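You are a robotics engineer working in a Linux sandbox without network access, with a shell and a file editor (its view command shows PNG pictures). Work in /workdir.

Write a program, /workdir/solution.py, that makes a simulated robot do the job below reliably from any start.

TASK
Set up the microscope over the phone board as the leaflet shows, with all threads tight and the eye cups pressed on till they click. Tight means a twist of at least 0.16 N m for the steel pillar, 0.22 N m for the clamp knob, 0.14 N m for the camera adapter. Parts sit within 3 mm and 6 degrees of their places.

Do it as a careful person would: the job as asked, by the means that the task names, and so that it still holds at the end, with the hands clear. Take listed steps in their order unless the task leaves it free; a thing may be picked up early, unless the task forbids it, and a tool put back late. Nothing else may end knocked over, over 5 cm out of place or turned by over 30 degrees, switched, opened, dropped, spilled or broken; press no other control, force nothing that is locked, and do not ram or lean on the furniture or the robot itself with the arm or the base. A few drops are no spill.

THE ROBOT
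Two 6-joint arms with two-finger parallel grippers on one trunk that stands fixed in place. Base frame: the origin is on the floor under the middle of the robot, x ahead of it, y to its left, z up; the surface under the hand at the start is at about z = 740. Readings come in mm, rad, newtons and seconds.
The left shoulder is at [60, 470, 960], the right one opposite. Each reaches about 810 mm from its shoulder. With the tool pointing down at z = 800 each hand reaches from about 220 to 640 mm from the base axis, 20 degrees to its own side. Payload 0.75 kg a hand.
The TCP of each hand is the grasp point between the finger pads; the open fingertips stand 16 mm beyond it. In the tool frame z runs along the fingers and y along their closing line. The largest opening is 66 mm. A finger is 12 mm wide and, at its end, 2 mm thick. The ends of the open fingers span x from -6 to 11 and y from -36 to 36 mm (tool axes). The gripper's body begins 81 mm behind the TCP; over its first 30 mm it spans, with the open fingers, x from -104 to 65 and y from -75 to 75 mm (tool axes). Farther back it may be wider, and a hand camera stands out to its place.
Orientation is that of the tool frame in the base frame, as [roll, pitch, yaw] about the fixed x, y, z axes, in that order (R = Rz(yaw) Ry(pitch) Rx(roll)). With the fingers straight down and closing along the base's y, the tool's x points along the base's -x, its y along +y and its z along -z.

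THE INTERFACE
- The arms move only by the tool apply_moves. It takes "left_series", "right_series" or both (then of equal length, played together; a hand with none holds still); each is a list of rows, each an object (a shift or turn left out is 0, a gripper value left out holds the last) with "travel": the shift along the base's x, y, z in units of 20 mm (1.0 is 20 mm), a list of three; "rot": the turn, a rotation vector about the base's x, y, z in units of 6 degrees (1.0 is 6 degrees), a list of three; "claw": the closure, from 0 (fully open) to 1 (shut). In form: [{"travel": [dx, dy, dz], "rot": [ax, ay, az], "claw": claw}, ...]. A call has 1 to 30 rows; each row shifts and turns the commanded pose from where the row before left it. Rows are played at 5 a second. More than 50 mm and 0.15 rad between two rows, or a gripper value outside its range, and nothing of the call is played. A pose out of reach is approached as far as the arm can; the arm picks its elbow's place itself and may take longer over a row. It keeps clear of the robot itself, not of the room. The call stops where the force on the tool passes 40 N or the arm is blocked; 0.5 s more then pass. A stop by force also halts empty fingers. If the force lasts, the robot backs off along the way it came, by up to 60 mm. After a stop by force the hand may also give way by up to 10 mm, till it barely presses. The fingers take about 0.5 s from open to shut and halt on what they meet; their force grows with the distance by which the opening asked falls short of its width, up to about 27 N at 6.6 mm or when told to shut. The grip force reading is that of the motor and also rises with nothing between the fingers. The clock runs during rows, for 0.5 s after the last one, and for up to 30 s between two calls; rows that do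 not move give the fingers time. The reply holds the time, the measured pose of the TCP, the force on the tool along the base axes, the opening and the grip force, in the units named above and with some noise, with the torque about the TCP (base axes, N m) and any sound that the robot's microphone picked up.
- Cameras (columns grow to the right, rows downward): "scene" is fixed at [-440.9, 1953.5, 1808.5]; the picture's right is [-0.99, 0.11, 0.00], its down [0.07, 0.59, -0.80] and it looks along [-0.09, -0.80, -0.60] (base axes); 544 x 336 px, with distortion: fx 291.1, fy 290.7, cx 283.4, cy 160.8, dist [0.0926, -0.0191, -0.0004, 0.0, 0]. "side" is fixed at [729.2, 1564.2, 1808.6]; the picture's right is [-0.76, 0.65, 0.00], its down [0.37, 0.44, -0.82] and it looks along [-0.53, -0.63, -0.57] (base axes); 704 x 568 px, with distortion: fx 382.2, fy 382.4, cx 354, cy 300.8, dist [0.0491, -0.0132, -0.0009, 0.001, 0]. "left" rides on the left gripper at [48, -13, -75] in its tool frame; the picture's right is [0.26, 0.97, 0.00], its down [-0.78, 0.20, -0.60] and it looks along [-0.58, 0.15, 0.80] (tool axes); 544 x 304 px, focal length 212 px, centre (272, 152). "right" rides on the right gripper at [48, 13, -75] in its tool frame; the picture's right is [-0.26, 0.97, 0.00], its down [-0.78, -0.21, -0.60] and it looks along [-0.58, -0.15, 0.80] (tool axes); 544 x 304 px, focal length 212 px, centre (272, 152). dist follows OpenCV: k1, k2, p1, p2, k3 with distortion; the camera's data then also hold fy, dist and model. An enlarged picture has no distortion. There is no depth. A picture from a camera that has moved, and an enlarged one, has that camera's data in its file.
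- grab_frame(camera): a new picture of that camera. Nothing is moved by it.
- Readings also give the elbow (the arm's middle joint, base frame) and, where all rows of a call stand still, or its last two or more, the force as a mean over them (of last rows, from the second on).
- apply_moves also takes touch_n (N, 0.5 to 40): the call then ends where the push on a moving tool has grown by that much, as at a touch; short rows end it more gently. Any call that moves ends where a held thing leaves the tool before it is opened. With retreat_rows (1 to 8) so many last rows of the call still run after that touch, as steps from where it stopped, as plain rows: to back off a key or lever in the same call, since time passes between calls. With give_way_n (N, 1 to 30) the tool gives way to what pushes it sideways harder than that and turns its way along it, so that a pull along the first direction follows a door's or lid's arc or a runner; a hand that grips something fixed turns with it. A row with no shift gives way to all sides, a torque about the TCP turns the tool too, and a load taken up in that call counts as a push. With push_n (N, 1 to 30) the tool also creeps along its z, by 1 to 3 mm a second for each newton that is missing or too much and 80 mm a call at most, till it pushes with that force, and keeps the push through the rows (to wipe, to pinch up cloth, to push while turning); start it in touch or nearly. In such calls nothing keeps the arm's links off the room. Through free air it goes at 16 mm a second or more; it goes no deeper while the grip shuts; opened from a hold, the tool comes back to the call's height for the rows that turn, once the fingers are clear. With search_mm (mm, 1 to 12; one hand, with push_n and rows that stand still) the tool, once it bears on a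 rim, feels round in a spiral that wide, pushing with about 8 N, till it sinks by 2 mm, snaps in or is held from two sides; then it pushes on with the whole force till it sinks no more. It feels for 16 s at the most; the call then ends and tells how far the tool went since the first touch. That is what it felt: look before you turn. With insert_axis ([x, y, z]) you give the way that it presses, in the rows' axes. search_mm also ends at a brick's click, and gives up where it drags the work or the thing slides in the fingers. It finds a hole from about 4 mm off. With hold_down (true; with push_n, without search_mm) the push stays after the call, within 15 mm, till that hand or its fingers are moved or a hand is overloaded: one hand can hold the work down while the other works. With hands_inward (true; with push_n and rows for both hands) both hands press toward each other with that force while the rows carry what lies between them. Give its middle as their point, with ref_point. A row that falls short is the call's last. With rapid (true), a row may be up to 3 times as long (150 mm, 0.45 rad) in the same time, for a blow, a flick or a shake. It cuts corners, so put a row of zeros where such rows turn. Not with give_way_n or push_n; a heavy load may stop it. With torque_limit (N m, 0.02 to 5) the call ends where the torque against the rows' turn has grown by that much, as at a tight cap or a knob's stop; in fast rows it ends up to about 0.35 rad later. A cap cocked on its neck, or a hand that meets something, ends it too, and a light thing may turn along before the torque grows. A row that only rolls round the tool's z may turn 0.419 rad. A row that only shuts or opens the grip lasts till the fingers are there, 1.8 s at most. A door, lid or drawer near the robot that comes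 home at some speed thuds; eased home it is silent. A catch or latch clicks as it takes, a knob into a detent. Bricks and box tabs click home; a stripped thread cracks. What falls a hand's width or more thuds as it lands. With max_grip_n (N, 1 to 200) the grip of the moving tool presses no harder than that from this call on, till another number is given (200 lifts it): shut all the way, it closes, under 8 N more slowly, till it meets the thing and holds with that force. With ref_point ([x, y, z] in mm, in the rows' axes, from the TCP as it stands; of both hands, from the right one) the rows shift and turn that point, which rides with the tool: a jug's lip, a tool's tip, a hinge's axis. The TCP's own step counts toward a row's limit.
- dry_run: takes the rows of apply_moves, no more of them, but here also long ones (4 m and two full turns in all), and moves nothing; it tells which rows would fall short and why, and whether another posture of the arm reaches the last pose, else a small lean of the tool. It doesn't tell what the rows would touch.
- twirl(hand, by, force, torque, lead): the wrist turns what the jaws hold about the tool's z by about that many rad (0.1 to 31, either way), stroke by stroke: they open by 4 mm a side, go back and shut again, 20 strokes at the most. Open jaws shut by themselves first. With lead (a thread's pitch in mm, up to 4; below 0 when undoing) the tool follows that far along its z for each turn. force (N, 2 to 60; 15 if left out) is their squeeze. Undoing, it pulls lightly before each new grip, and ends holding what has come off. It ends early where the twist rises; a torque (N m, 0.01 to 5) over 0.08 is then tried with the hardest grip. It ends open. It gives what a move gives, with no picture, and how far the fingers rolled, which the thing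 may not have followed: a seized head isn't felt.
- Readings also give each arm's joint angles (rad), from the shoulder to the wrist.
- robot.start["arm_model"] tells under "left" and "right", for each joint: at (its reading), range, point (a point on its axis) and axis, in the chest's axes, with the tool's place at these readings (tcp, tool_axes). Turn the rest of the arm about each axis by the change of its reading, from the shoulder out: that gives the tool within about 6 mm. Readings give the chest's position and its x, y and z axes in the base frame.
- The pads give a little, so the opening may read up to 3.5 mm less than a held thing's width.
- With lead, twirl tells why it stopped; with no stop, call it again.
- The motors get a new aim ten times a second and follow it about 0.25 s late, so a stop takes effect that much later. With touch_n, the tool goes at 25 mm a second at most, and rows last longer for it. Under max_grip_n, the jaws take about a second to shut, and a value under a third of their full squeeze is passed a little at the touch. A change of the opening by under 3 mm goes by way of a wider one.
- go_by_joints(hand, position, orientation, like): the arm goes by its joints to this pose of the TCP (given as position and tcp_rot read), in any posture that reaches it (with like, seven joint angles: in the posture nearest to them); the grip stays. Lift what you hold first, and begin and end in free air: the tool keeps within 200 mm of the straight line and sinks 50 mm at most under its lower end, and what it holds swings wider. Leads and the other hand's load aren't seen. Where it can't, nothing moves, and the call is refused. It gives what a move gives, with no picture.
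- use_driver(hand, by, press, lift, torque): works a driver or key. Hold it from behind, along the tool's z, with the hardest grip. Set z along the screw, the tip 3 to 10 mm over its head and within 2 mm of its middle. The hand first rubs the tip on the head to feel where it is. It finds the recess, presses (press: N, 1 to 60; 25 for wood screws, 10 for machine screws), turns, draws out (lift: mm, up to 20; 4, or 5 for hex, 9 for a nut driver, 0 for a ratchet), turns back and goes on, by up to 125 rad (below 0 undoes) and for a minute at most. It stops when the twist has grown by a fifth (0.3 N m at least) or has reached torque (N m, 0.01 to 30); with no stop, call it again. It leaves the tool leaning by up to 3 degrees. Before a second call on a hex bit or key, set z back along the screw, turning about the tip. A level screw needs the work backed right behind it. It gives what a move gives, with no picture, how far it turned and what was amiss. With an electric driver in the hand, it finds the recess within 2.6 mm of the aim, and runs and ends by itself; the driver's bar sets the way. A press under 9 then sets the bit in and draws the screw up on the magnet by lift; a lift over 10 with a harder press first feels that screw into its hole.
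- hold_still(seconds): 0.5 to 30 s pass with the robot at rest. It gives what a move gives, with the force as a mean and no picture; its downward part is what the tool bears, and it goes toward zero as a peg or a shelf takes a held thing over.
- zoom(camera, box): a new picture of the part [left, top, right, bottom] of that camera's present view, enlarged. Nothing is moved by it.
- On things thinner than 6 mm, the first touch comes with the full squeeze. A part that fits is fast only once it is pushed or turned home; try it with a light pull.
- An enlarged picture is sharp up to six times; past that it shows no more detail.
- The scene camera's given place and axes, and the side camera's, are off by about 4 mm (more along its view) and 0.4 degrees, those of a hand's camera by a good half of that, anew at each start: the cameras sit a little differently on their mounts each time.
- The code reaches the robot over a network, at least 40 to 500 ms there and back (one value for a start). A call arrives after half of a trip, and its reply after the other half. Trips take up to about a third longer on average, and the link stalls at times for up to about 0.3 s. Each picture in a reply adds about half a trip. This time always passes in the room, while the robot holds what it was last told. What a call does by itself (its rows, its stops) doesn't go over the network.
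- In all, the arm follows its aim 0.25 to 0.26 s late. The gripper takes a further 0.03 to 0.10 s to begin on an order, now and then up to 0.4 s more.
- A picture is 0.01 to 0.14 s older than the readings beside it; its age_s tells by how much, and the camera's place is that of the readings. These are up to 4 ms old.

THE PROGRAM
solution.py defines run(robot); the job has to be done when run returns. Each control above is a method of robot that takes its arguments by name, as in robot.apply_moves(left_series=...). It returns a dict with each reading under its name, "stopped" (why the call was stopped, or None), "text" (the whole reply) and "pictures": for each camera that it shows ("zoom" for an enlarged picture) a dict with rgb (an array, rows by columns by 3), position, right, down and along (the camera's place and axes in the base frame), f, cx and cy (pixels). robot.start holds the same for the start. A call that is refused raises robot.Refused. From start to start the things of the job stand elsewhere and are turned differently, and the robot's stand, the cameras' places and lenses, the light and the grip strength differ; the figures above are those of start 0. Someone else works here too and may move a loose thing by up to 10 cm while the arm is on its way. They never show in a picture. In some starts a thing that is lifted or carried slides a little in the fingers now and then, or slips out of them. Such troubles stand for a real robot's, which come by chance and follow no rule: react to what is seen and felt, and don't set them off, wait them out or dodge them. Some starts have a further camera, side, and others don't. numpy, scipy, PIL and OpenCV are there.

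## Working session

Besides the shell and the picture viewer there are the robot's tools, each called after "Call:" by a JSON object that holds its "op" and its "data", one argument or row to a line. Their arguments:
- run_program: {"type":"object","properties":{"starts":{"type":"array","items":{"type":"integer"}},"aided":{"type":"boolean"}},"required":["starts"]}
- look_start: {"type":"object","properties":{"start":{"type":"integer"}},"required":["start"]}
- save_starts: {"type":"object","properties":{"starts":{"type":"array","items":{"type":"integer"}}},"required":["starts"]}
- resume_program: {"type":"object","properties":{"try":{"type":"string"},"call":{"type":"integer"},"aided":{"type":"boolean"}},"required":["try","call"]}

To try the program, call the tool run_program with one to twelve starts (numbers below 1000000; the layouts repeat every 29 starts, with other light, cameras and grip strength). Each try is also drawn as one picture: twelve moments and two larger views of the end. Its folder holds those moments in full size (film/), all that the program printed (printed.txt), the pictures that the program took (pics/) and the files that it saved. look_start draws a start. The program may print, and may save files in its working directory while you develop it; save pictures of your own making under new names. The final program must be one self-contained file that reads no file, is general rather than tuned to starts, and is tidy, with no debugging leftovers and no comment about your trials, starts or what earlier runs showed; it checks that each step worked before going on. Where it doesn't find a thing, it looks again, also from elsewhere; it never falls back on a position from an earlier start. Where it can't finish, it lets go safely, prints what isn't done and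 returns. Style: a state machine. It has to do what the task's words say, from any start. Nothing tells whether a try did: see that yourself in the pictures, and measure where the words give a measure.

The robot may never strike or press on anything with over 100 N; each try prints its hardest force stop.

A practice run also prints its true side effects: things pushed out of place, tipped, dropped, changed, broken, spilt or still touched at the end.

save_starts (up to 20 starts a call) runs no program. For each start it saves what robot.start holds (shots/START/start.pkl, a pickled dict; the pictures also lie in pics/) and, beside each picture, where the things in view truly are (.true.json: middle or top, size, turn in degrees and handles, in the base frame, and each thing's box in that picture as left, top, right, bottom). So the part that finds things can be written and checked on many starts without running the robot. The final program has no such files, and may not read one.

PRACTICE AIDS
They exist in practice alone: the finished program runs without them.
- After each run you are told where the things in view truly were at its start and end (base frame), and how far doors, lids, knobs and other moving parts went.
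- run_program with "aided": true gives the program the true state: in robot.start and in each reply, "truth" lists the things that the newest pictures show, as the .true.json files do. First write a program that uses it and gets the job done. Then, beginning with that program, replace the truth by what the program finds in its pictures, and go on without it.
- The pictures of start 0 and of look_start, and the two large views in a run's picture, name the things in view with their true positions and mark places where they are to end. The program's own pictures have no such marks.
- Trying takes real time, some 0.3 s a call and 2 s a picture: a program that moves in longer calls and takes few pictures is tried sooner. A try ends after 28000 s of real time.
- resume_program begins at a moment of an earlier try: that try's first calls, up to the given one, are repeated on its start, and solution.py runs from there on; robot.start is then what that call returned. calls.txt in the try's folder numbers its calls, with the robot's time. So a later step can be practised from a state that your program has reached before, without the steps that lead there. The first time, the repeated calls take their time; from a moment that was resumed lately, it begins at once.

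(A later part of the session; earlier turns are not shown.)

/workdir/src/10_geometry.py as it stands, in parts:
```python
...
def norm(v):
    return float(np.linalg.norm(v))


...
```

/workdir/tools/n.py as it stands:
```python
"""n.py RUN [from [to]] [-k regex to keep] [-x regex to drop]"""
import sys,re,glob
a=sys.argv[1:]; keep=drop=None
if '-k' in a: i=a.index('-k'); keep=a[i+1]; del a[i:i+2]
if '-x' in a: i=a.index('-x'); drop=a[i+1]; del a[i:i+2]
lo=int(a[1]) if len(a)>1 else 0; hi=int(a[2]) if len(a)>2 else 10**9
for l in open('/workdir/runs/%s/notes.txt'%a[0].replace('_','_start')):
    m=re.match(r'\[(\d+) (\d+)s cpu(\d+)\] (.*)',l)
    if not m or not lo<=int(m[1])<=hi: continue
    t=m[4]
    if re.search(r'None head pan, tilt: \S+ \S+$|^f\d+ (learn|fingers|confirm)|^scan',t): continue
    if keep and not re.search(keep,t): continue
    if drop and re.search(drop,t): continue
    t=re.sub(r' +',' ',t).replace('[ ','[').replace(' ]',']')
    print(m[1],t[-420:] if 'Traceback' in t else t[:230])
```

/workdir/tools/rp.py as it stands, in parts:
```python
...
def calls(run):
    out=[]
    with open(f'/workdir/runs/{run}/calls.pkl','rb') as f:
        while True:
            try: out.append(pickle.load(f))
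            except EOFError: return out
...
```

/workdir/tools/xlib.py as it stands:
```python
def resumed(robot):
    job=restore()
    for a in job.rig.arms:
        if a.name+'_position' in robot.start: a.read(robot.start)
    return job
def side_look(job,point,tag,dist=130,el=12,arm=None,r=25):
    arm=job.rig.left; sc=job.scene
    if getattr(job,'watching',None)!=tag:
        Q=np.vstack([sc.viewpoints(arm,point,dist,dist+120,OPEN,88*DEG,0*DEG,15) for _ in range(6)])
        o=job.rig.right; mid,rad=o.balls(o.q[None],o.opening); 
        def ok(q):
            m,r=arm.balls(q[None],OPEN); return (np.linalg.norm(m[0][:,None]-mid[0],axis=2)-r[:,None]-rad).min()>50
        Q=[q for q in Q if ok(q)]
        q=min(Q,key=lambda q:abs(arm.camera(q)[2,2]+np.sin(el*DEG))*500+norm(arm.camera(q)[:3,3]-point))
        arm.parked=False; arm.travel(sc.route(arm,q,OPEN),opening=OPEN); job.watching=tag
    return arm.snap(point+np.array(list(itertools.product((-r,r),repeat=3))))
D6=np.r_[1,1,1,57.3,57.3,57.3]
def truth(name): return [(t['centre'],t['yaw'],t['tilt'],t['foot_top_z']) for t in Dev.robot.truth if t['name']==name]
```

Call:
{"op": "run_program", "data": {
  "starts": [0,16,2,10,13,3,5,12],
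  "aided": true
}}

```text
start 0: the program ran to its end; ended at 180 s after 102 calls; force stops 0; side effects: none; picture: runs/035_start0/film.png
truly, at the start (base frame, mm): stage mat middle [319.0, 42.0, 745.0], turned -136.0 degrees; phone board middle [395.0, 301.0, 754.0], turned -53.0 degrees; red collar middle [662.0, 104.0, 752.0], turned -96.0 degrees; focus arm middle [533.0, 160.0, 760.0], turned -79.0 degrees; brass washer middle [339.0, 136.0, 742.0], turned 10.0 degrees; microscope head middle [386.0, -227.0, 804.0], turned 97.0 degrees; eyepiece middle [463.0, -360.0, 765.0], turned -115.0 degrees; eyepiece middle [605.0, -320.0, 765.0], turned -155.0 degrees; blue camera middle [492.0, -520.0, 767.0], turned -161.0 degrees; spot lamp middle [694.0, -357.0, 753.0], turned 54.0 degrees; spot lamp middle [281.0, -260.0, 748.0], turned -39.0 degrees; steel pillar middle [677.0, 208.0, 826.0], turned -98.0 degrees; clamp knob middle [372.0, 195.0, 751.0], turned 15.0 degrees; eye cup middle [573.0, -416.0, 748.0], turned -81.0 degrees; eye cup middle [537.0, -212.0, 748.0], turned -26.0 degrees; camera adapter middle [352.0, -351.0, 757.0], turned 141.0 degrees
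truly, at the end (base frame, mm): stage mat middle [319.0, 42.0, 745.0], turned -136.0 degrees; phone board middle [395.0, 301.0, 754.0], turned -53.0 degrees; red collar middle [662.0, 104.0, 752.0], turned -96.0 degrees; focus arm middle [533.0, 160.0, 760.0], turned -79.0 degrees; brass washer middle [339.0, 136.0, 742.0], turned 10.0 degrees; microscope head middle [386.0, -227.0, 804.0], turned 97.0 degrees; eyepiece middle [463.0, -360.0, 765.0], turned -115.0 degrees; eyepiece middle [605.0, -320.0, 765.0], turned -155.0 degrees; blue camera middle [492.0, -520.0, 767.0], turned -161.0 degrees; spot lamp middle [694.0, -357.0, 753.0], turned 54.0 degrees; spot lamp middle [281.0, -260.0, 748.0], turned -39.0 degrees; steel pillar middle [677.0, 208.0, 826.0], turned -98.0 degrees; clamp knob middle [372.0, 195.0, 751.0], turned 15.0 degrees; eye cup middle [573.0, -416.0, 748.0], turned -81.0 degrees; eye cup middle [537.0, -212.0, 748.0], turned -26.0 degrees; camera adapter middle [352.0, -351.0, 757.0], turned 141.0 degrees
                        ~~~~~~~~~~~~~~~~~~~~~~~~~~~~~~~~~~~~~~~~~~~~~~~~~~^~~~~~~~
TypeError: can't multiply sequence by non-int of type 'numpy.bool'

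start 16: the program ran to its end; ended at 194 s after 106 calls; force stops 0; side effects: none; picture: runs/035_start16/film.png
truly, at the start (base frame, mm): stage mat middle [269.0, 44.0, 745.0], turned -13.0 degrees; phone board middle [276.0, 255.0, 754.0], turned -121.0 degrees; red collar middle [684.0, 226.0, 752.0], turned -157.0 degrees; focus arm middle [427.0, 251.0, 760.0], turned -50.0 degrees; brass washer middle [274.0, -30.0, 742.0], turned -99.0 degrees; microscope head middle [535.0, -228.0, 804.0], turned -90.0 degrees; eyepiece middle [614.0, -245.0, 765.0], turned 134.0 degrees; eyepiece middle [267.0, -126.0, 765.0], turned 109.0 degrees; blue camera middle [420.0, -521.0, 767.0], turned -105.0 degrees; spot lamp middle [372.0, -311.0, 748.0], turned 44.0 degrees; spot lamp middle [540.0, -441.0, 751.0], turned -41.0 degrees; steel pillar middle [288.0, 139.0, 826.0], turned -50.0 degrees; clamp knob middle [361.0, 73.0, 751.0], turned 2.0 degrees; eye cup middle [619.0, -329.0, 748.0], turned 49.0 degrees; eye cup middle [409.0, -217.0, 748.0], turned 169.0 degrees; camera adapter middle [307.0, -213.0, 757.0], turned -129.0 degrees
truly, at the end (base frame, mm): stage mat middle [269.0, 44.0, 745.0], turned -13.0 degrees; phone board middle [276.0, 255.0, 754.0], turned -121.0 degrees; red collar middle [684.0, 226.0, 752.0], turned -157.0 degrees; focus arm middle [427.0, 251.0, 760.0], turned -50.0 degrees; brass washer middle [274.0, -30.0, 742.0], turned -99.0 degrees; microscope head middle [535.0, -228.0, 804.0], turned -90.0 degrees; eyepiece middle [614.0, -245.0, 765.0], turned 134.0 degrees; eyepiece middle [267.0, -126.0, 765.0], turned 109.0 degrees; blue camera middle [420.0, -521.0, 767.0], turned -105.0 degrees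; spot lamp middle [372.0, -311.0, 748.0], turned 44.0 degrees; spot lamp middle [540.0, -441.0, 751.0], turned -41.0 degrees; steel pillar middle [288.0, 139.0, 826.0], turned -50.0 degrees; clamp knob middle [361.0, 73.0, 751.0], turned 2.0 degrees; eye cup middle [619.0, -329.0, 748.0], turned 49.0 degrees; eye cup middle [409.0, -217.0, 748.0], turned 169.0 degrees; camera adapter middle [307.0, -213.0, 757.0], turned -129.0 degrees
                        ~~~~~~~~~~~~~~~~~~~~~~~~~~~~~~~~~~~~~~~~~~~~~~~~~~^~~~~~~~
TypeError: can't multiply sequence by non-int of type 'numpy.bool'

start 2: the program ran to its end; ended at 189 s after 97 calls; force stops 0; side effects: none; picture: runs/035_start2/film.png
truly, at the start (base frame, mm): stage mat middle [412.0, 347.0, 745.0], turned -148.0 degrees; phone board middle [374.0, 188.0, 754.0], turned -89.0 degrees; red collar middle [577.0, 69.0, 752.0], turned 41.0 degrees; focus arm middle [598.0, 213.0, 760.0], turned 125.0 degrees; brass washer middle [480.0, -283.0, 742.0], turned 161.0 degrees; microscope head middle [618.0, -241.0, 804.0], turned -177.0 degrees; eyepiece middle [415.0, -432.0, 765.0], turned -14.0 degrees; eyepiece middle [302.0, -70.0, 765.0], turned -54.0 degrees; blue camera middle [361.0, -343.0, 767.0], turned -112.0 degrees; spot lamp middle [268.0, -239.0, 748.0], turned -168.0 degrees; spot lamp middle [601.0, -482.0, 748.0], turned -91.0 degrees; steel pillar middle [403.0, 68.0, 826.0], turned 153.0 degrees; clamp knob middle [632.0, 379.0, 751.0], turned 57.0 degrees; eye cup middle [693.0, -391.0, 748.0], turned 69.0 degrees; eye cup middle [414.0, -216.0, 748.0], turned -20.0 degrees; camera adapter middle [463.0, -491.0, 757.0], turned 67.0 degrees
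truly, at the end (base frame, mm): stage mat middle [412.0, 347.0, 745.0], turned -148.0 degrees; phone board middle [374.0, 188.0, 754.0], turned -89.0 degrees; red collar middle [577.0, 69.0, 752.0], turned 41.0 degrees; focus arm middle [598.0, 213.0, 760.0], turned 125.0 degrees; brass washer middle [480.0, -283.0, 742.0], turned 161.0 degrees; microscope head middle [618.0, -241.0, 804.0], turned -177.0 degrees; eyepiece middle [415.0, -432.0, 765.0], turned -14.0 degrees; eyepiece middle [302.0, -70.0, 765.0], turned -54.0 degrees; blue camera middle [361.0, -343.0, 767.0], turned -112.0 degrees; spot lamp middle [268.0, -239.0, 748.0], turned -168.0 degrees; spot lamp middle [601.0, -482.0, 748.0], turned -91.0 degrees; steel pillar middle [403.0, 68.0, 826.0], turned 153.0 degrees; clamp knob middle [632.0, 379.0, 751.0], turned 57.0 degrees; eye cup middle [693.0, -391.0, 748.0], turned 69.0 degrees; eye cup middle [414.0, -216.0, 748.0], turned -20.0 degrees; camera adapter middle [463.0, -491.0, 757.0], turned 67.0 degrees
                        ~~~~~~~~~~~~~~~~~~~~~~~~~~~~~~~~~~~~~~~~~~~~~~~~~~^~~~~~~~
TypeError: can't multiply sequence by non-int of type 'numpy.bool'

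start 10: the program ran to its end; ended at 220 s after 107 calls; force stops 0; side effects: none; picture: runs/035_start10/film.png
truly, at the start (base frame, mm): stage mat middle [274.0, 171.0, 745.0], turned -1.0 degrees; phone board middle [296.0, 303.0, 754.0], turned -82.0 degrees; red collar middle [373.0, 417.0, 752.0], turned 0.0 degrees; focus arm middle [516.0, 247.0, 760.0], turned 101.0 degrees; brass washer middle [618.0, -63.0, 742.0], turned -88.0 degrees; microscope head middle [394.0, -292.0, 804.0], turned 85.0 degrees; eyepiece middle [542.0, -242.0, 765.0], turned -177.0 degrees; eyepiece middle [247.0, -363.0, 765.0], turned -96.0 degrees; blue camera middle [241.0, -194.0, 767.0], turned -169.0 degrees; spot lamp middle [507.0, -525.0, 748.0], turned -122.0 degrees; spot lamp middle [321.0, -130.0, 748.0], turned -62.0 degrees; steel pillar middle [327.0, 87.0, 826.0], turned 127.0 degrees; clamp knob middle [523.0, 407.0, 751.0], turned 78.0 degrees; eye cup middle [658.0, -320.0, 748.0], turned -22.0 degrees; eye cup middle [319.0, -418.0, 748.0], turned 168.0 degrees; camera adapter middle [255.0, -60.0, 757.0], turned 139.0 degrees
truly, at the end (base frame, mm): stage mat middle [274.0, 171.0, 745.0], turned -1.0 degrees; phone board middle [296.0, 303.0, 754.0], turned -82.0 degrees; red collar middle [373.0, 417.0, 752.0], turned 0.0 degrees; focus arm middle [516.0, 247.0, 760.0], turned 101.0 degrees; brass washer middle [618.0, -63.0, 742.0], turned -88.0 degrees; microscope head middle [394.0, -292.0, 804.0], turned 85.0 degrees; eyepiece middle [542.0, -242.0, 765.0], turned -177.0 degrees; eyepiece middle [247.0, -363.0, 765.0], turned -96.0 degrees; blue camera middle [241.0, -194.0, 767.0], turned -169.0 degrees; spot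 lamp middle [507.0, -525.0, 748.0], turned -122.0 degrees; spot lamp middle [321.0, -130.0, 748.0], turned -62.0 degrees; steel pillar middle [327.0, 87.0, 826.0], turned 127.0 degrees; clamp knob middle [523.0, 407.0, 751.0], turned 78.0 degrees; eye cup middle [658.0, -320.0, 748.0], turned -22.0 degrees; eye cup middle [319.0, -418.0, 748.0], turned 168.0 degrees; camera adapter middle [255.0, -60.0, 757.0], turned 139.0 degrees
                        ~~~~~~~~~~~~~~~~~~~~~~~~~~~~~~~~~~~~~~~~~~~~~~~~~~^~~~~~~~
TypeError: can't multiply sequence by non-int of type 'numpy.bool'

start 13: the program ran to its end; ended at 180 s after 98 calls; force stops 0; side effects: none; picture: runs/035_start13/film.png
truly, at the start (base frame, mm): stage mat middle [352.0, 154.0, 745.0], turned 82.0 degrees; phone board middle [375.0, 278.0, 754.0], turned -101.0 degrees; red collar middle [673.0, -97.0, 752.0], turned 99.0 degrees; focus arm middle [556.0, 264.0, 760.0], turned 122.0 degrees; brass washer middle [292.0, 324.0, 742.0], turned -131.0 degrees; microscope head middle [619.0, -254.0, 804.0], turned -23.0 degrees; eyepiece middle [289.0, -12.0, 765.0], turned -113.0 degrees; eyepiece middle [434.0, -328.0, 765.0], turned -163.0 degrees; blue camera middle [463.0, -419.0, 767.0], turned -148.0 degrees; spot lamp middle [351.0, -398.0, 748.0], turned -63.0 degrees; spot lamp middle [504.0, -497.0, 748.0], turned 43.0 degrees; steel pillar middle [428.0, 134.0, 826.0], turned 103.0 degrees; clamp knob middle [445.0, 382.0, 751.0], turned 57.0 degrees; eye cup middle [355.0, -201.0, 748.0], turned -65.0 degrees; eye cup middle [425.0, -224.0, 748.0], turned 154.0 degrees; camera adapter middle [500.0, -350.0, 757.0], turned 64.0 degrees
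truly, at the end (base frame, mm): stage mat middle [352.0, 154.0, 745.0], turned 82.0 degrees; phone board middle [375.0, 278.0, 754.0], turned -101.0 degrees; red collar middle [673.0, -97.0, 752.0], turned 99.0 degrees; focus arm middle [556.0, 264.0, 760.0], turned 122.0 degrees; brass washer middle [292.0, 324.0, 742.0], turned -131.0 degrees; microscope head middle [619.0, -254.0, 804.0], turned -23.0 degrees; eyepiece middle [289.0, -12.0, 765.0], turned -113.0 degrees; eyepiece middle [434.0, -328.0, 765.0], turned -163.0 degrees; blue camera middle [463.0, -419.0, 767.0], turned -148.0 degrees; spot lamp middle [351.0, -398.0, 748.0], turned -63.0 degrees; spot lamp middle [504.0, -497.0, 748.0], turned 43.0 degrees; steel pillar middle [428.0, 134.0, 826.0], turned 103.0 degrees; clamp knob middle [445.0, 382.0, 751.0], turned 57.0 degrees; eye cup middle [355.0, -201.0, 748.0], turned -65.0 degrees; eye cup middle [425.0, -224.0, 748.0], turned 154.0 degrees; camera adapter middle [500.0, -350.0, 757.0], turned 64.0 degrees
                        ~~~~~~~~~~~~~~~~~~~~~~~~~~~~~~~~~~~~~~~~~~~~~~~~~~^~~~~~~~
TypeError: can't multiply sequence by non-int of type 'numpy.bool'

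start 3: the program ran to its end; ended at 186 s after 107 calls; force stops 0; side effects: none; picture: runs/035_start3/film.png
truly, at the start (base frame, mm): stage mat middle [386.0, 94.0, 745.0], turned 137.0 degrees; phone board middle [457.0, 281.0, 754.0], turned -74.0 degrees; red collar middle [441.0, 192.0, 752.0], turned -9.0 degrees; focus arm middle [624.0, 142.0, 760.0], turned -62.0 degrees; brass washer middle [675.0, -191.0, 742.0], turned -155.0 degrees; microscope head middle [570.0, -244.0, 804.0], turned 90.0 degrees; eyepiece middle [364.0, -3.0, 765.0], turned 153.0 degrees; eyepiece middle [523.0, -511.0, 765.0], turned -171.0 degrees; blue camera middle [394.0, -269.0, 767.0], turned -99.0 degrees; spot lamp middle [302.0, -79.0, 748.0], turned -72.0 degrees; spot lamp middle [311.0, -356.0, 748.0], turned -44.0 degrees; steel pillar middle [686.0, 3.0, 826.0], turned -51.0 degrees; clamp knob middle [355.0, 336.0, 751.0], turned 81.0 degrees; eye cup middle [442.0, -437.0, 748.0], turned 0.0 degrees; eye cup middle [303.0, 5.0, 748.0], turned -85.0 degrees; camera adapter middle [466.0, -223.0, 757.0], turned 6.0 degrees
truly, at the end (base frame, mm): stage mat middle [386.0, 94.0, 745.0], turned 137.0 degrees; phone board middle [457.0, 281.0, 754.0], turned -74.0 degrees; red collar middle [441.0, 192.0, 752.0], turned -9.0 degrees; focus arm middle [624.0, 142.0, 760.0], turned -62.0 degrees; microscope head middle [570.0, -244.0, 804.0], turned 90.0 degrees; eyepiece middle [364.0, -3.0, 765.0], turned 153.0 degrees; eyepiece middle [523.0, -511.0, 765.0], turned -171.0 degrees; blue camera middle [394.0, -269.0, 767.0], turned -99.0 degrees; spot lamp middle [302.0, -79.0, 748.0], turned -72.0 degrees; spot lamp middle [311.0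, -356.0, 748.0], turned -44.0 degrees; steel pillar middle [686.0, 3.0, 826.0], turned -51.0 degrees; clamp knob middle [355.0, 336.0, 751.0], turned 81.0 degrees; eye cup middle [442.0, -437.0, 748.0], turned 0.0 degrees; eye cup middle [303.0, 5.0, 748.0], turned -85.0 degrees; camera adapter middle [466.0, -223.0, 757.0], turned 6.0 degrees; lamp holder middle [568.0, -380.0, 749.0], turned -90.0 degrees
In the state 'calibrate': apply_moves was refused: row 1 steps farther than a row can; nothing moved.
                        ~~~~~~~~~~~~~~~~~~~~~~~~~~~~~~~~~~~~~~~~~~~~~~~~~~^~~~~~~~
TypeError: can't multiply sequence by non-int of type 'numpy.bool'

start 5: the program ran to its end; ended at 218 s after 105 calls; force stops 0; side effects: none; picture: runs/035_start5/film.png
truly, at the start (base frame, mm): stage mat middle [323.0, -88.0, 745.0], turned -54.0 degrees; phone board middle [364.0, 142.0, 754.0], turned -85.0 degrees; red collar middle [468.0, 152.0, 752.0], turned 19.0 degrees; focus arm middle [630.0, 198.0, 760.0], turned -14.0 degrees; brass washer middle [462.0, 306.0, 742.0], turned 62.0 degrees; microscope head middle [633.0, -239.0, 804.0], turned -153.0 degrees; eyepiece middle [492.0, -331.0, 765.0], turned -52.0 degrees; eyepiece middle [683.0, -112.0, 765.0], turned 102.0 degrees; blue camera middle [646.0, -375.0, 767.0], turned -161.0 degrees; spot lamp middle [297.0, -373.0, 748.0], turned -80.0 degrees; spot lamp middle [318.0, -271.0, 748.0], turned 148.0 degrees; steel pillar middle [396.0, 338.0, 826.0], turned -99.0 degrees; clamp knob middle [461.0, 86.0, 751.0], turned -100.0 degrees; eye cup middle [516.0, -250.0, 748.0], turned -3.0 degrees; eye cup middle [343.0, -436.0, 748.0], turned 85.0 degrees; camera adapter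 middle [451.0, -420.0, 757.0], turned 58.0 degrees
truly, at the end (base frame, mm): stage mat middle [323.0, -88.0, 745.0], turned -54.0 degrees; phone board middle [364.0, 142.0, 754.0], turned -85.0 degrees; red collar middle [468.0, 152.0, 752.0], turned 19.0 degrees; focus arm middle [630.0, 198.0, 760.0], turned -14.0 degrees; brass washer middle [462.0, 306.0, 742.0], turned 62.0 degrees; microscope head middle [633.0, -239.0, 804.0], turned -153.0 degrees; eyepiece middle [492.0, -331.0, 765.0], turned -52.0 degrees; eyepiece middle [683.0, -112.0, 765.0], turned 102.0 degrees; spot lamp middle [297.0, -373.0, 748.0], turned -80.0 degrees; spot lamp middle [318.0, -271.0, 748.0], turned 148.0 degrees; steel pillar middle [396.0, 338.0, 826.0], turned -99.0 degrees; clamp knob middle [461.0, 86.0, 751.0], turned -100.0 degrees; eye cup middle [516.0, -250.0, 748.0], turned -3.0 degrees; eye cup middle [343.0, -436.0, 748.0], turned 85.0 degrees; camera adapter middle [451.0, -420.0, 757.0], turned 58.0 degrees; orange lead middle [378.0, 527.0, 742.0]
                        ~~~~~~~~~~~~~~~~~~~~~~~~~~~~~~~~~~~~~~~~~~~~~~~~~~^~~~~~~~
TypeError: can't multiply sequence by non-int of type 'numpy.bool'

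start 12: the program ran to its end; ended at 220 s after 104 calls; force stops 0; side effects: none; picture: runs/035_start12/film.png
truly, at the start (base frame, mm): stage mat middle [352.0, 155.0, 745.0], turned -85.0 degrees; phone board middle [314.0, 289.0, 754.0], turned -87.0 degrees; red collar middle [569.0, 329.0, 752.0], turned -156.0 degrees; focus arm middle [493.0, 237.0, 760.0], turned 89.0 degrees; brass washer middle [450.0, 70.0, 742.0], turned 17.0 degrees; microscope head middle [540.0, -250.0, 804.0], turned -168.0 degrees; eyepiece middle [368.0, -349.0, 765.0], turned 0.0 degrees; eyepiece middle [371.0, 22.0, 765.0], turned 91.0 degrees; blue camera middle [381.0, -489.0, 767.0], turned -100.0 degrees; spot lamp middle [290.0, -456.0, 748.0], turned 29.0 degrees; spot lamp middle [450.0, -355.0, 748.0], turned -41.0 degrees; steel pillar middle [623.0, 79.0, 826.0], turned -149.0 degrees; clamp knob middle [623.0, 149.0, 751.0], turned 64.0 degrees; eye cup middle [366.0, -158.0, 748.0], turned -91.0 degrees; eye cup middle [343.0, -102.0, 748.0], turned 72.0 degrees; camera adapter middle [412.0, -267.0, 757.0], turned -129.0 degrees
truly, at the end (base frame, mm): stage mat middle [352.0, 155.0, 745.0], turned -85.0 degrees; phone board middle [314.0, 289.0, 754.0], turned -87.0 degrees; red collar middle [569.0, 329.0, 752.0], turned -156.0 degrees; focus arm middle [493.0, 237.0, 760.0], turned 89.0 degrees; brass washer middle [450.0, 70.0, 742.0], turned 17.0 degrees; microscope head middle [540.0, -250.0, 804.0], turned -168.0 degrees; eyepiece middle [368.0, -349.0, 765.0], turned 0.0 degrees; eyepiece middle [371.0, 22.0, 765.0], turned 91.0 degrees; blue camera middle [381.0, -489.0, 767.0], turned -100.0 degrees; spot lamp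 middle [290.0, -456.0, 748.0], turned 29.0 degrees; spot lamp middle [450.0, -355.0, 748.0], turned -41.0 degrees; steel pillar middle [623.0, 79.0, 826.0], turned -149.0 degrees; clamp knob middle [623.0, 149.0, 751.0], turned 64.0 degrees; eye cup middle [366.0, -158.0, 748.0], turned -91.0 degrees; eye cup middle [343.0, -102.0, 748.0], turned 72.0 degrees; camera adapter middle [412.0, -267.0, 757.0], turned -129.0 degrees
                        ~~~~~~~~~~~~~~~~~~~~~~~~~~~~~~~~~~~~~~~~~~~~~~~~~~^~~~~~~~
TypeError: can't multiply sequence by non-int of type 'numpy.bool'
```

```bash
cd /workdir; tail -12 runs/035_start0/printed.txt; python3 tools/n.py 035_3 -k 'TROUBLE|STATE' | head; grep -n -B3 -A3 -i refus runs/035_start3/calls.txt | cut -c1-250; cat src/60_survey.py
```

```text
                        ~~~~~~~~~~~~~~~~~~~~~~~~~~~~~~~~~~~~~~~~~~~~~~~~~~^~~~~~~~
TypeError: can't multiply sequence by non-int of type 'numpy.bool'

0 STATE find_base None
7 STATE calibrate None
52 TROUBLE calibrate apply_moves was refused: row 1 steps farther than a row can; nothing moved
52 STATE calibrate None
65 STATE survey None


# --------------------------------------------------------------------------
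# Finding things on the table
# --------------------------------------------------------------------------

def resting(name, lies, turns):
    """The ways a thing may stand, with its middle over the origin."""
    poses = [turn_z(a * DEG) @ T for T in lies for a in turns]
    return np.array([shift(*-apply(T, SHAPES[name].middle)[:2], 0) @ T for T in poses])


@functools.lru_cache(None)
def toppled(name):
    """The likeliest ways in which a part that has fallen over comes to rest; a flat one does not."""
    shape, wobbles = SHAPES[name], 0.1 * unit(np.random.default_rng(0).normal(size=(30, 3)))
    middle = shape.patches[:, :3].mean(0)
    hull = ConvexHull(np.vstack([shape.skin[:, :3], shape.edges[:, :3]]) - middle)
    lies, scale = [], (0, 0, 1.5) if name in ROUND else 1
    for *down, depth in hull.equations[np.argsort(-hull.equations[:, 3])]:
        steady = (unit(down + wobbles) @ hull.points[hull.vertices].T).max(1).min() > -depth - 0.1
        if steady and all(norm((T[2, :3] + down) * scale) > 0.45 for T in [EYE] + lies):
            R = Rotation.align_vectors([-UP], [down])[0].as_matrix()
            lies.append(pose(R, (-depth - R[2] @ middle) * UP))
    return lies[:7 * (shape.high[2] > 10)]


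HALF, FULL = range(0, 180, 12), range(0, 360, 12)
LYING = [shift(0, 0, 5.2) @ turn_x(side * 87 * DEG) for side in (1, -1)]
RESTS = {name: resting(name, *ways) for name, ways in {
    **{name: ([EYE], [0]) for name in SHAPES},
    "stage mat": ([EYE], HALF), "board rest": ([EYE], HALF), "lamp holder": ([EYE], HALF),
    "phone board": ([shift(0, 0, 12)], FULL), "spot lamp": (LYING, FULL),
    "focus arm": ([EYE], FULL), "microscope head": ([EYE], FULL), "leaflet": ([EYE], range(-21, 22, 3)),
}.items()}
LOPSIDED = ("phone board", "spot lamp", "focus arm", "microscope head")
ROUND = [name for name, poses in RESTS.items() if len(poses) == 1 and name != "base"]


def table_grid(step, low=(150, -760), high=(880, 520)):
    x, y = np.meshgrid(np.arange(low[0], high[0], step), np.arange(low[1], high[1], step), indexing="ij")
    return np.stack([x, y, np.full(x.shape, TABLE)], -1)


def lying(T):
    return abs(T[2, 2]) < 0.95


def looseness(thing, across, spin):
    """An unknown for a thing that rests on the table, turning about its middle."""
    lean = 5.0 if lying(thing.T) and thing.name != "leaflet" else 0.6
    spin = 0.01 if thing.name in ROUND and not lying(thing.T) else spin
    return Unknown(pose(p=thing.middle), spread(across, 0.7 + lean / 2, lean, spin), [thing])


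class Search:
    """Explains the colours in some pictures by things that stand on the table."""

    STEP = 6

    def __init__(self, pictures, known, low=None, fallen=False):
        self.pictures, self.known, self.refuted, self.fallen = pictures, [], [], fallen
        self.cells = table_grid(self.STEP)
        views, bare = self.votes([picture.odds for picture in pictures])
        self.seen, self.bare = views > 0, bare > 0
        self.low = self.table_edges() if low is None else low
        self.busy = cv2.dilate((bare < 0.55 * views).astype(np.uint8), np.ones((5, 5))) > 0
        self.odds = []
        for picture in pictures:
            rays, eye = picture.rays(2), picture.T[:3, 3]
            ground = eye + rays * ((TABLE - eye[2]) / np.minimum(rays[..., 2:], -1e-3))
            self.odds.append(picture.odds * np.pad((ground[..., :2] > self.low).all(-1) & (ground[..., 0] < 1100), 1))
        for thing in known:
            self.explain(thing)

    def votes(self, odds):
        """For each cell, how many pictures show it, and how many show it as bare table."""
        views, bare = np.zeros((2,) + self.cells.shape[:2])
        for picture, planes in zip(self.pictures, odds):
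            local = apply(inv(picture.T), self.cells)
            pixels = picture.project(local)
            table = picture.sample(planes[-1], pixels / 2 + 0.75)[..., 0]
            seen = picture.inside(pixels) & (local[..., 2] > 20) & (table != 0)
            views, bare = views + seen, bare + seen * (table > 0)
        return views, bare

    def table_edges(self):
        """The x and the y from which on the cells are mostly bare."""
        lines = self.cells[:, 0, 0], self.cells[0, :, 1]
        shares = [self.bare.sum(k) / (self.seen.sum(k) + 3) for k in (1, 0)]
        firsts = [np.argmax(np.convolve(share > 0.5, np.ones(5), "valid") > 4.5) for share in shares]
        return np.array([line[first] for line, first in zip(lines, firsts)])

    def strange(self):
        """The cells that are neither bare nor explained."""
        views, bare = self.votes(self.odds)
        return cv2.morphologyEx(((views > 0) & (bare == 0)).astype(np.uint8), cv2.MORPH_OPEN, np.ones((3, 3)))

    def blocks(self):
        """The wall beside the table, and low blocks over whatever else lies on it."""
        found = [block((-200, self.low[1] - 200, 0), (1200, self.low[1] + 3, 1600))]
        for x, y, wide, high, area in cv2.connectedComponentsWithStats(self.strange())[2][1:]:
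            if area * self.STEP ** 2 > 2500 and area > 0.4 * wide * high:
                found.append(block(self.cells[y, x], self.cells[y + high - 1, x + wide - 1] + 45 * UP))
        return found

    def explain(self, thing):
        """Takes the thing's pixels out of the evidence for others."""
        self.known.append(thing)
        self.bare |= self.seen & (thing.shape.distance(apply(inv(thing.T), self.cells + 6 * UP)) < 8)
        for picture, odds in zip(self.pictures, self.odds):
            eye = apply(inv(thing.T), picture.T[:3, 3])
            rays = picture.rays(2) @ thing.T[:3, :3]
            covered = thing.shape.hides(eye, eye + 1500 * rays.reshape(-1, 3), 1.5).reshape(rays.shape[:2])
            odds[:, 1:-1, 1:-1] *= ~covered

    def score(self, name, poses):
        total, middles = np.zeros(len(poses)), poses[:, :3, :3] @ SHAPES[name].middle + poses[:, :3, 3]
        for picture, odds in zip(self.pictures, self.odds):
            local = apply(inv(picture.T), middles)
            border = -picture.f * SHAPES[name].size / np.maximum(local[:, 2:], 20)
            near = np.flatnonzero((local[:, 2] > 20) & picture.inside(picture.project(local), border))
            for part in np.array_split(near, len(near) // 2000 + 1):
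                total[part] += picture.likeness(SHAPES[name], poses[part], odds)
        return total

    def openness(self, radius):
        """For each cell, the share of bare table in a ring round it."""
        steps = np.arange(-15, 16) * self.STEP
        ring = (abs(np.hypot(steps, steps[:, None]) - radius - 10) < 8).astype(np.float32)
        bare, seen = (cv2.filter2D(cells.astype(np.float32), -1, ring) for cells in (self.bare, self.seen))
        return np.clip(bare / (seen + 1), 0, 1)

    def rests(self, name):
        """The poses to be tried for one kind of thing, in groups that lie on the same side."""
        others = [] if not self.fallen else [EYE] if name == "phone board" else toppled(name)
        return [RESTS[name]] + [resting(name, [T], FULL if lying(T) or name not in ROUND else [0]) for T in others]

    def candidates(self, name, rests, where, count):
        """The best places for one kind of thing."""
        usable = np.zeros(self.busy.shape, bool)
        every = int(SHAPES[name].size / 90 + 1.4)
        usable[::every, ::every] = True
        for place in [place for kind, place in self.refuted if kind == name]:
            usable &= np.linalg.norm(self.cells[..., :2] - place, axis=-1) > 20
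        usable &= self.cells[..., 0] > 600 if name == "leaflet" else self.seen if name in ROUND else self.busy
        usable &= where(self.cells) & (self.cells[..., :2] > self.low + 5).all(-1)
        alone = self.openness(min(SHAPES[name].size, 70))[usable] ** (3 * (name != "leaflet"))
        places, alone = self.cells[usable][alone > 0.02], alone[alone > 0.02]
        poses = np.repeat(rests[None], len(places), 0)
        poses[..., :3, 3] += places[:, None]
        scores = self.score(name, poses.reshape(-1, 4, 4)).reshape(poses.shape[:2]) * alone[:, None]
        found = []
        for _ in range(count):
            if not scores.size or scores.max() <= 0:
                break
            place = places[scores.max(1).argmax()]
            near = np.linalg.norm(places - place, axis=1) < max(25, 0.6 * SHAPES[name].size)
            for _ in range(1 + (name in LOPSIDED or lying(rests[0]))):
                i, j = np.unravel_index((scores * near[:, None]).argmax(), scores.shape)
                found.append((name, self.polish(name, poses[i, j]), place[:2]))
                scores[np.ix_(near, rests[:, :3, 1:3].reshape(-1, 6) @ poses[i, j, :3, 1:3].ravel() > 1.5)] = 0
            scores[near] = 0
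        return found

    def polish(self, name, T):
        rng, middle = np.random.default_rng(0), pose(p=apply(T, SHAPES[name].middle))
        for size in (1.0, 0.4):
            steps = rng.normal(size=(60, 6)) * size * (3.5, 3.5, 0, 0, 0, 0.08 * (name not in ROUND or lying(T)))
            poses = np.concatenate([[T], middle @ nudges(steps) @ inv(middle) @ T])
            T = poses[self.score(name, poses).argmax()]
        return T

    def confirm(self, name, T):
        """Fits the edges; returns the thing and the share of its edges that are there."""
        thing = Thing(name, T)
        evidence = np.array([p.likeness(thing.shape, T[None], odds)[0] for p, odds in zip(self.pictures, self.odds)])
        pictures = [self.pictures[k] for k in np.argsort(-evidence)[:2] if evidence[k] > 0.1 * evidence.max()]
        unknowns = [looseness(thing, max(3.0, thing.shape.size / 25), 5.0)]
        unknowns += [Unknown(p.T, spread(0.7, 0.7, 0.15, 0.15), [p]) for p in pictures[1:]]
        fit = Fit(pictures, [thing], unknowns, self.known)
        fit.run(2)
        note("confirm", name, thing.T[:3, 3], fit.share(thing), fit=fit)  # DEV
        for unknown in unknowns[1:]:
            unknown.place(unknown.start)
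        return thing, fit.share(thing)

    def find(self, names, where, least):
        """Those of the named things of whose edges the pictures show the `least` share; big ones first."""
        missing, found = list(names), []
        for size in (150, 60, 0, 0, 0, 0, 0):
            kinds = [name for name in dict.fromkeys(missing) if SHAPES[name].size > size]
            options = [option for name in kinds for rests in self.rests(name)
                       for option in self.candidates(name, rests, where, 2 + missing.count(name))]
            checked = {}
            while options:
                weights = [self.score(name, T[None])[0] * checked.get(id(T), (None, 0.9))[1] ** 2
                           * (1 if T[2, 2] > 0.95 or not self.fallen else 0.85) for name, T, _ in options]
                name, T, place = options[int(np.argmax(weights))]
                if max(weights) < 40:
                    break
                if id(T) not in checked:
                    checked[id(T)] = self.confirm(name, T)
                    if checked[id(T)][1] > least:
                        continue
                thing, share = checked[id(T)]
                if share > least and not any(self.overlap(thing, other) for other in self.known):
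                    note("found", name, thing.T[:3, 3], max(weights), share)  # DEV
                    raised = name == "phone board" and thing.T[2, 3] > TABLE + 7
                    for each in [thing] + [Thing("board rest", thing.T @ shift(0, 0, -12))] * raised:
                        found.append(each)
                        self.explain(each)
                    missing.remove(name)
                options = [o for o in options if o[0] in missing and o[1] is not T]
                self.refuted.append((name, place))
        return found

    @staticmethod
    def overlap(thing, other):
        inner = apply(inv(other.T) @ thing.T, thing.shape.patches[:, :3] - thing.shape.patches[:, 3:6])
        return (other.shape.distance(inner) < 0).mean() > 0.15
```

```bash
cd /workdir && sed -n 48,56p runs/035_start3/calls.txt | cut -c1-300; cat tools/harness.py; cat tools/rp.py; cat tools/body_r.py
```

```text
48 95.2 s zoom
49 97.8 s apply_moves
50 98.6 s go_by_joints
51 98.7 s zoom
52 103.2 s apply_moves
53 105.4 s go_by_joints
54 109.6 s apply_moves
55 110.4 s go_by_joints
56 110.5 s zoom
# ---------------------------------------------------------------- development harness
import pickle, time, zlib, base64, io, traceback, hashlib
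np.set_printoptions(precision=2, suppress=True, linewidth=200)
class Dev:
    robot = None; count = 0; t0 = time.process_time(); shots = 0; quiet = False; dir = ''; state = ''
def overlay(fit, text=''):
    ims = []
    for pic in fit.pictures[:4]:
        im = (255 * (pic.rgb[..., ::-1] / 255.) ** 0.7).astype(np.uint8)
        for b in fit.bodies:
            x, px, n, w, _ = pic.outline(b, fit.solids)
            if len(x) == 0: continue
            pl, cl = pic.crossings(px, n, 3); hit = (cl * np.exp(-0.5 * (pl / 1.2) ** 2)).max(1)
            for p, h in zip(px, hit):
                cv2.circle(im, tuple(np.round(p * 16).astype(int).tolist()), 12, (0, 255, 0) if h > 0.35 else (0, 0, 255), -1, cv2.LINE_AA, 4)
        ims.append(im[::-1, ::-1].copy())
    im = np.vstack(ims); cv2.putText(im, text[:70], (3, 14), 0, 0.45, (0, 255, 255), 1)
    return im
def fmt(a):
    if isinstance(a, (float, np.floating)): return '%.2f' % a
    return str(a).replace('\n', ' ')
def note(*args, fit=None):
    text = ' '.join(fmt(a) for a in args)
    tag = ''
    if fit is not None and not Dev.quiet:
        Dev.shots += 1; tag = 'f%03d ' % Dev.shots
        cv2.imwrite(Dev.dir + 'f%03d.jpg' % Dev.shots, overlay(fit, tag + text), [cv2.IMWRITE_JPEG_QUALITY, 88])
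    with open(Dev.dir + 'notes.txt', 'a') as f:
        f.write('[%d %.0fs cpu%.0f] %s%s\n' % (Dev.count, Dev.robot.time if Dev.robot else 0, time.process_time() - Dev.t0, tag, text))
class Logged:
    def __init__(self, robot):
        self._r, self.Refused, self.start, self.time, self.truth = robot, robot.Refused, robot.start, 0, []
        Dev.robot = self; self._log('start', {}, robot.start)
    def _log(self, name, kw, r):
        if isinstance(r, dict):
            self.time = r.get('time_s', self.time); self.truth = r.get('truth', self.truth)
            r = dict(r); r['pictures'] = {k: {**p, 'rgb': hashlib.md5(np.ascontiguousarray(p['rgb'])).hexdigest()} for k, p in r.get('pictures', {}).items()}
        with open(Dev.dir + 'calls.pkl', 'ab') as f: pickle.dump((name, kw, r), f)
    def __getattr__(self, name):
        def call(**kw):
            Dev.count += 1
            try: r = getattr(self._r, name)(**kw)
            except self.Refused as e:
                self._log(name, kw, str(e)); note('REFUSED', name, str(e)[:200]); raise
            self._log(name, kw, r)
            known = ('stops so far', 'time_s', 'position', 'tcp_rot', 'force', 'moment', 'grip_width', 'joint angles', 'elbow', 'chest axes', 'joints allow', 'head pan')
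            odd = [l for l in r['text'].split('\n') if not any(k in l.split(':')[0] for k in known)]
            if name not in ('zoom', 'grab_frame') and (odd or r['stopped']): note('REPLY', name, r['stopped'], ' | '.join(odd)[:400])
            return r
        return call
class Packer(pickle.Pickler):
    def persistent_id(self, o):
        if isinstance(o, Logged): return 'robot'
        if isinstance(o, Shape):
            for k, s in SHAPES.items():
                if s is o: return 'shape:' + k
        if isinstance(o, Picture): return 'none'
        if isinstance(o, type) and globals().get(o.__name__) is o and o.__module__ == Dev.__module__: return 'class:' + o.__name__
class Unpacker(pickle.Unpickler):
    def persistent_load(self, k):
        if k == 'robot': return Dev.robot
        if k == 'none': return None
        return SHAPES[k[6:]] if k.startswith('shape:') else globals()[k[6:]]
def log_move(arm, way, load, push, rows):
    with open(Dev.dir + 'moves.pkl', 'ab') as f: pickle.dump(dict(n=Dev.count, arm=arm.name, goal=arm.goal, aim=arm.aim, q=arm.q, way=way, load=load, push=push, rows=rows, trim=arm.trim, state=Dev.state), f)
def save_survey(pictures):
    pickle.dump([dict(rgb=cv2.imencode('.png',p.rgb)[1],T=p.T,f=p.f,centre=p.centre,tint=p.tint,blockers=[b.T for b in p.blockers]) for p in pictures],open(Dev.dir+'survey%04d.pkl'%Dev.count,'wb'))
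def checkpoint(state, tag):
    Dev.state = tag
    with open(Dev.dir + 'state_%04d_%s.pkl' % (Dev.count, tag.replace(' ', '_')), 'wb') as f: Packer(f).dump((Dev.count, state))
def restore(data=None):
    Dev.count, state = Unpacker(io.BytesIO(data or zlib.decompress(base64.b64decode(STATE)))).load()
    return state
def run(robot):
    try: main(Logged(robot))
    except Exception: note(traceback.format_exc()); print(traceback.format_exc()[-150:])
"""offline replay: from rp import *; job=at('028_start9',392); job.advance() ..."""
import glob,pickle,sys,types,hashlib,re,os
import numpy as np,cv2
from PIL import Image
np.set_printoptions(precision=2,suppress=True,linewidth=170)
S=types.ModuleType('sol'); sys.modules['sol']=S
for f in sorted(glob.glob('/workdir/src/*.py'))+['/workdir/tools/harness.py','/workdir/tools/xlib.py']:
    exec(compile(open(f).read(),f,'exec'),S.__dict__)
def calls(run):
    out=[]
    with open(f'/workdir/runs/{run}/calls.pkl','rb') as f:
        while True:
            try: out.append(pickle.load(f))
            except EOFError: return out
def first(run): return int(re.match(r'\[(\d+)',open(f'/workdir/runs/{run}/notes.txt').readline()).group(1))
def index(run):
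    p=f'/workdir/runs/{run}/md5.pkl'
    if not os.path.exists(p):
        pickle.dump({hashlib.md5(np.ascontiguousarray(np.array(Image.open(f).convert('RGB')))).hexdigest():f for f in glob.glob(f'/workdir/runs/{run}/pics/*.png')},open(p,'wb'))
    return pickle.load(open(p,'rb'))
class End(BaseException): pass
class Fake:
    class Refused(Exception): pass
    def __init__(self,run,at):
        self.C,self.k0,self.ix=calls(run),first(run),index(run); self.k=at-self.k0; self.start=self.reply(0)
    def reply(self,k):
        r=self.C[k][2]
        if isinstance(r,str): raise self.Refused(r)
        r=dict(r); r['pictures']={n:{**p,'rgb':np.array(Image.open(self.ix[p['rgb']]).convert('RGB'))} for n,p in r['pictures'].items() if p['rgb'] in self.ix}
        return r
    def __getattr__(self,name):
        def call(**kw):
            self.k+=1
            if self.k>=len(self.C) or self.C[self.k][0]!=name: raise End(f'call {self.k+self.k0}: {name}')
            return self.reply(self.k)
        return call
def at(run,call,quiet=False):
    run=run.replace('_','_start') if 'start' not in run else run
    os.makedirs('/tmp/rp',exist_ok=True); os.system('rm -rf /tmp/rp/*'); S.Dev.dir='/tmp/rp/'; S.Dev.shots=0; S.Dev.quiet=quiet; os.chdir('/tmp/rp')
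    S.Logged._log=lambda self,n,kw,r: isinstance(r,dict) and (setattr(self,'truth',r.get('truth',self.truth)))
    fake=Fake(run,call); robot=S.Logged(fake)
    if call==0: return S.Job(robot)
    f=sorted(glob.glob(f'/workdir/runs/{run}/state_{call:04d}_*.pkl'),key=os.path.getmtime)[-1]
    return S.restore(open(f,'rb').read())
def notes(x=None):
    for l in open('/tmp/rp/notes.txt'):
        if not (x and re.search(x,l)) and 'head pan' not in l: print(re.sub(r' +',' ',l.rstrip())[:220])
def steps(job,n=1):
    try:
        for _ in range(n): job.advance()
    except End as e: print('END',e)
def mont(files,cols,out='/tmp/m.png'):
    ims=[cv2.imread(f) if isinstance(f,str) else f for f in files]
    H=max(i.shape[0] for i in ims);W=max(i.shape[1] for i in ims); rows=(len(ims)+cols-1)//cols
    M=np.zeros((rows*H,cols*W,3),np.uint8)
    for k,im in enumerate(ims): M[k//cols*H:k//cols*H+im.shape[0],k%cols*W:k%cols*W+im.shape[1]]=im
    cv2.imwrite(out,M)
def show(cols,*ns): mont(['/tmp/rp/f%03d.jpg'%n for n in ns],cols)
STOP_AT = %STOP%
def main(robot):
    job=restore() if 'STATE' in globals() else Job(robot)
    for a in job.rig.arms:
        if a.name+'_position' in robot.start and 'STATE' in globals(): a.read(robot.start)
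    while job.state:
        checkpoint(job, job.state)
        note("STATE", job.state, job.step and job.step.name)
        if STOP_AT(job): break
        job.advance()
```

```bash
cd /workdir && cat > /tmp/r1.py <<'E'
from rp import *
C=calls('035_start3')
name,kw,r=C[52]; print(name,r if isinstance(r,str) else '')
for k in (51,52,53):
    name,kw,r=C[k]
    if name=='apply_moves':
        rows=list(kw.values())[0]; print(k,len(rows),[(round(np.linalg.norm(x['travel'])*20),round(np.linalg.norm(x['rot'])*6*np.pi/180,3)) for x in rows])
E
cd tools && ./py /tmp/r1.py 2>&1 || PYTHONPATH=/workdir/tools ./py /tmp/r1.py; cat py
```

```text
apply_moves row 1 steps farther than a row can; nothing moved
52 30 [(53, np.float64(0.023)), (9, np.float64(0.038)), (9, np.float64(0.077)), (12, np.float64(0.112)), (12, np.float64(0.113)), (10, np.float64(0.112)), (11, np.float64(0.113)), (9, np.float64(0.112)), (10, np.float64(0.113)), (8, np.float64(0.112)), (9, np.float64(0.113)), (7, np.float64(0.112)), (8, np.float64(0.113)), (6, np.float64(0.112)), (7, np.float64(0.113)), (5, np.float64(0.112)), (6, np.float64(0.113)), (4, np.float64(0.113)), (5, np.float64(0.113)), (4, np.float64(0.113)), (4, np.float64(0.113)), (3, np.float64(0.113)), (4, np.float64(0.113)), (3, np.float64(0.113)), (4, np.float64(0.113)), (4, np.float64(0.113)), (4, np.float64(0.113)), (4, np.float64(0.113)), (5, np.float64(0.113)), (5, np.float64(0.113))]
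53 17 [(12, np.float64(0.039)), (27, np.float64(0.088)), (34, np.float64(0.11)), (33, np.float64(0.11)), (32, np.float64(0.11)), (32, np.float64(0.11)), (31, np.float64(0.11)), (30, np.float64(0.11)), (29, np.float64(0.11)), (29, np.float64(0.11)), (28, np.float64(0.11)), (27, np.float64(0.11)), (26, np.float64(0.11)), (25, np.float64(0.11)), (25, np.float64(0.11)), (16, np.float64(0.075)), (8, np.float64(0.037))]
#!/bin/bash
```

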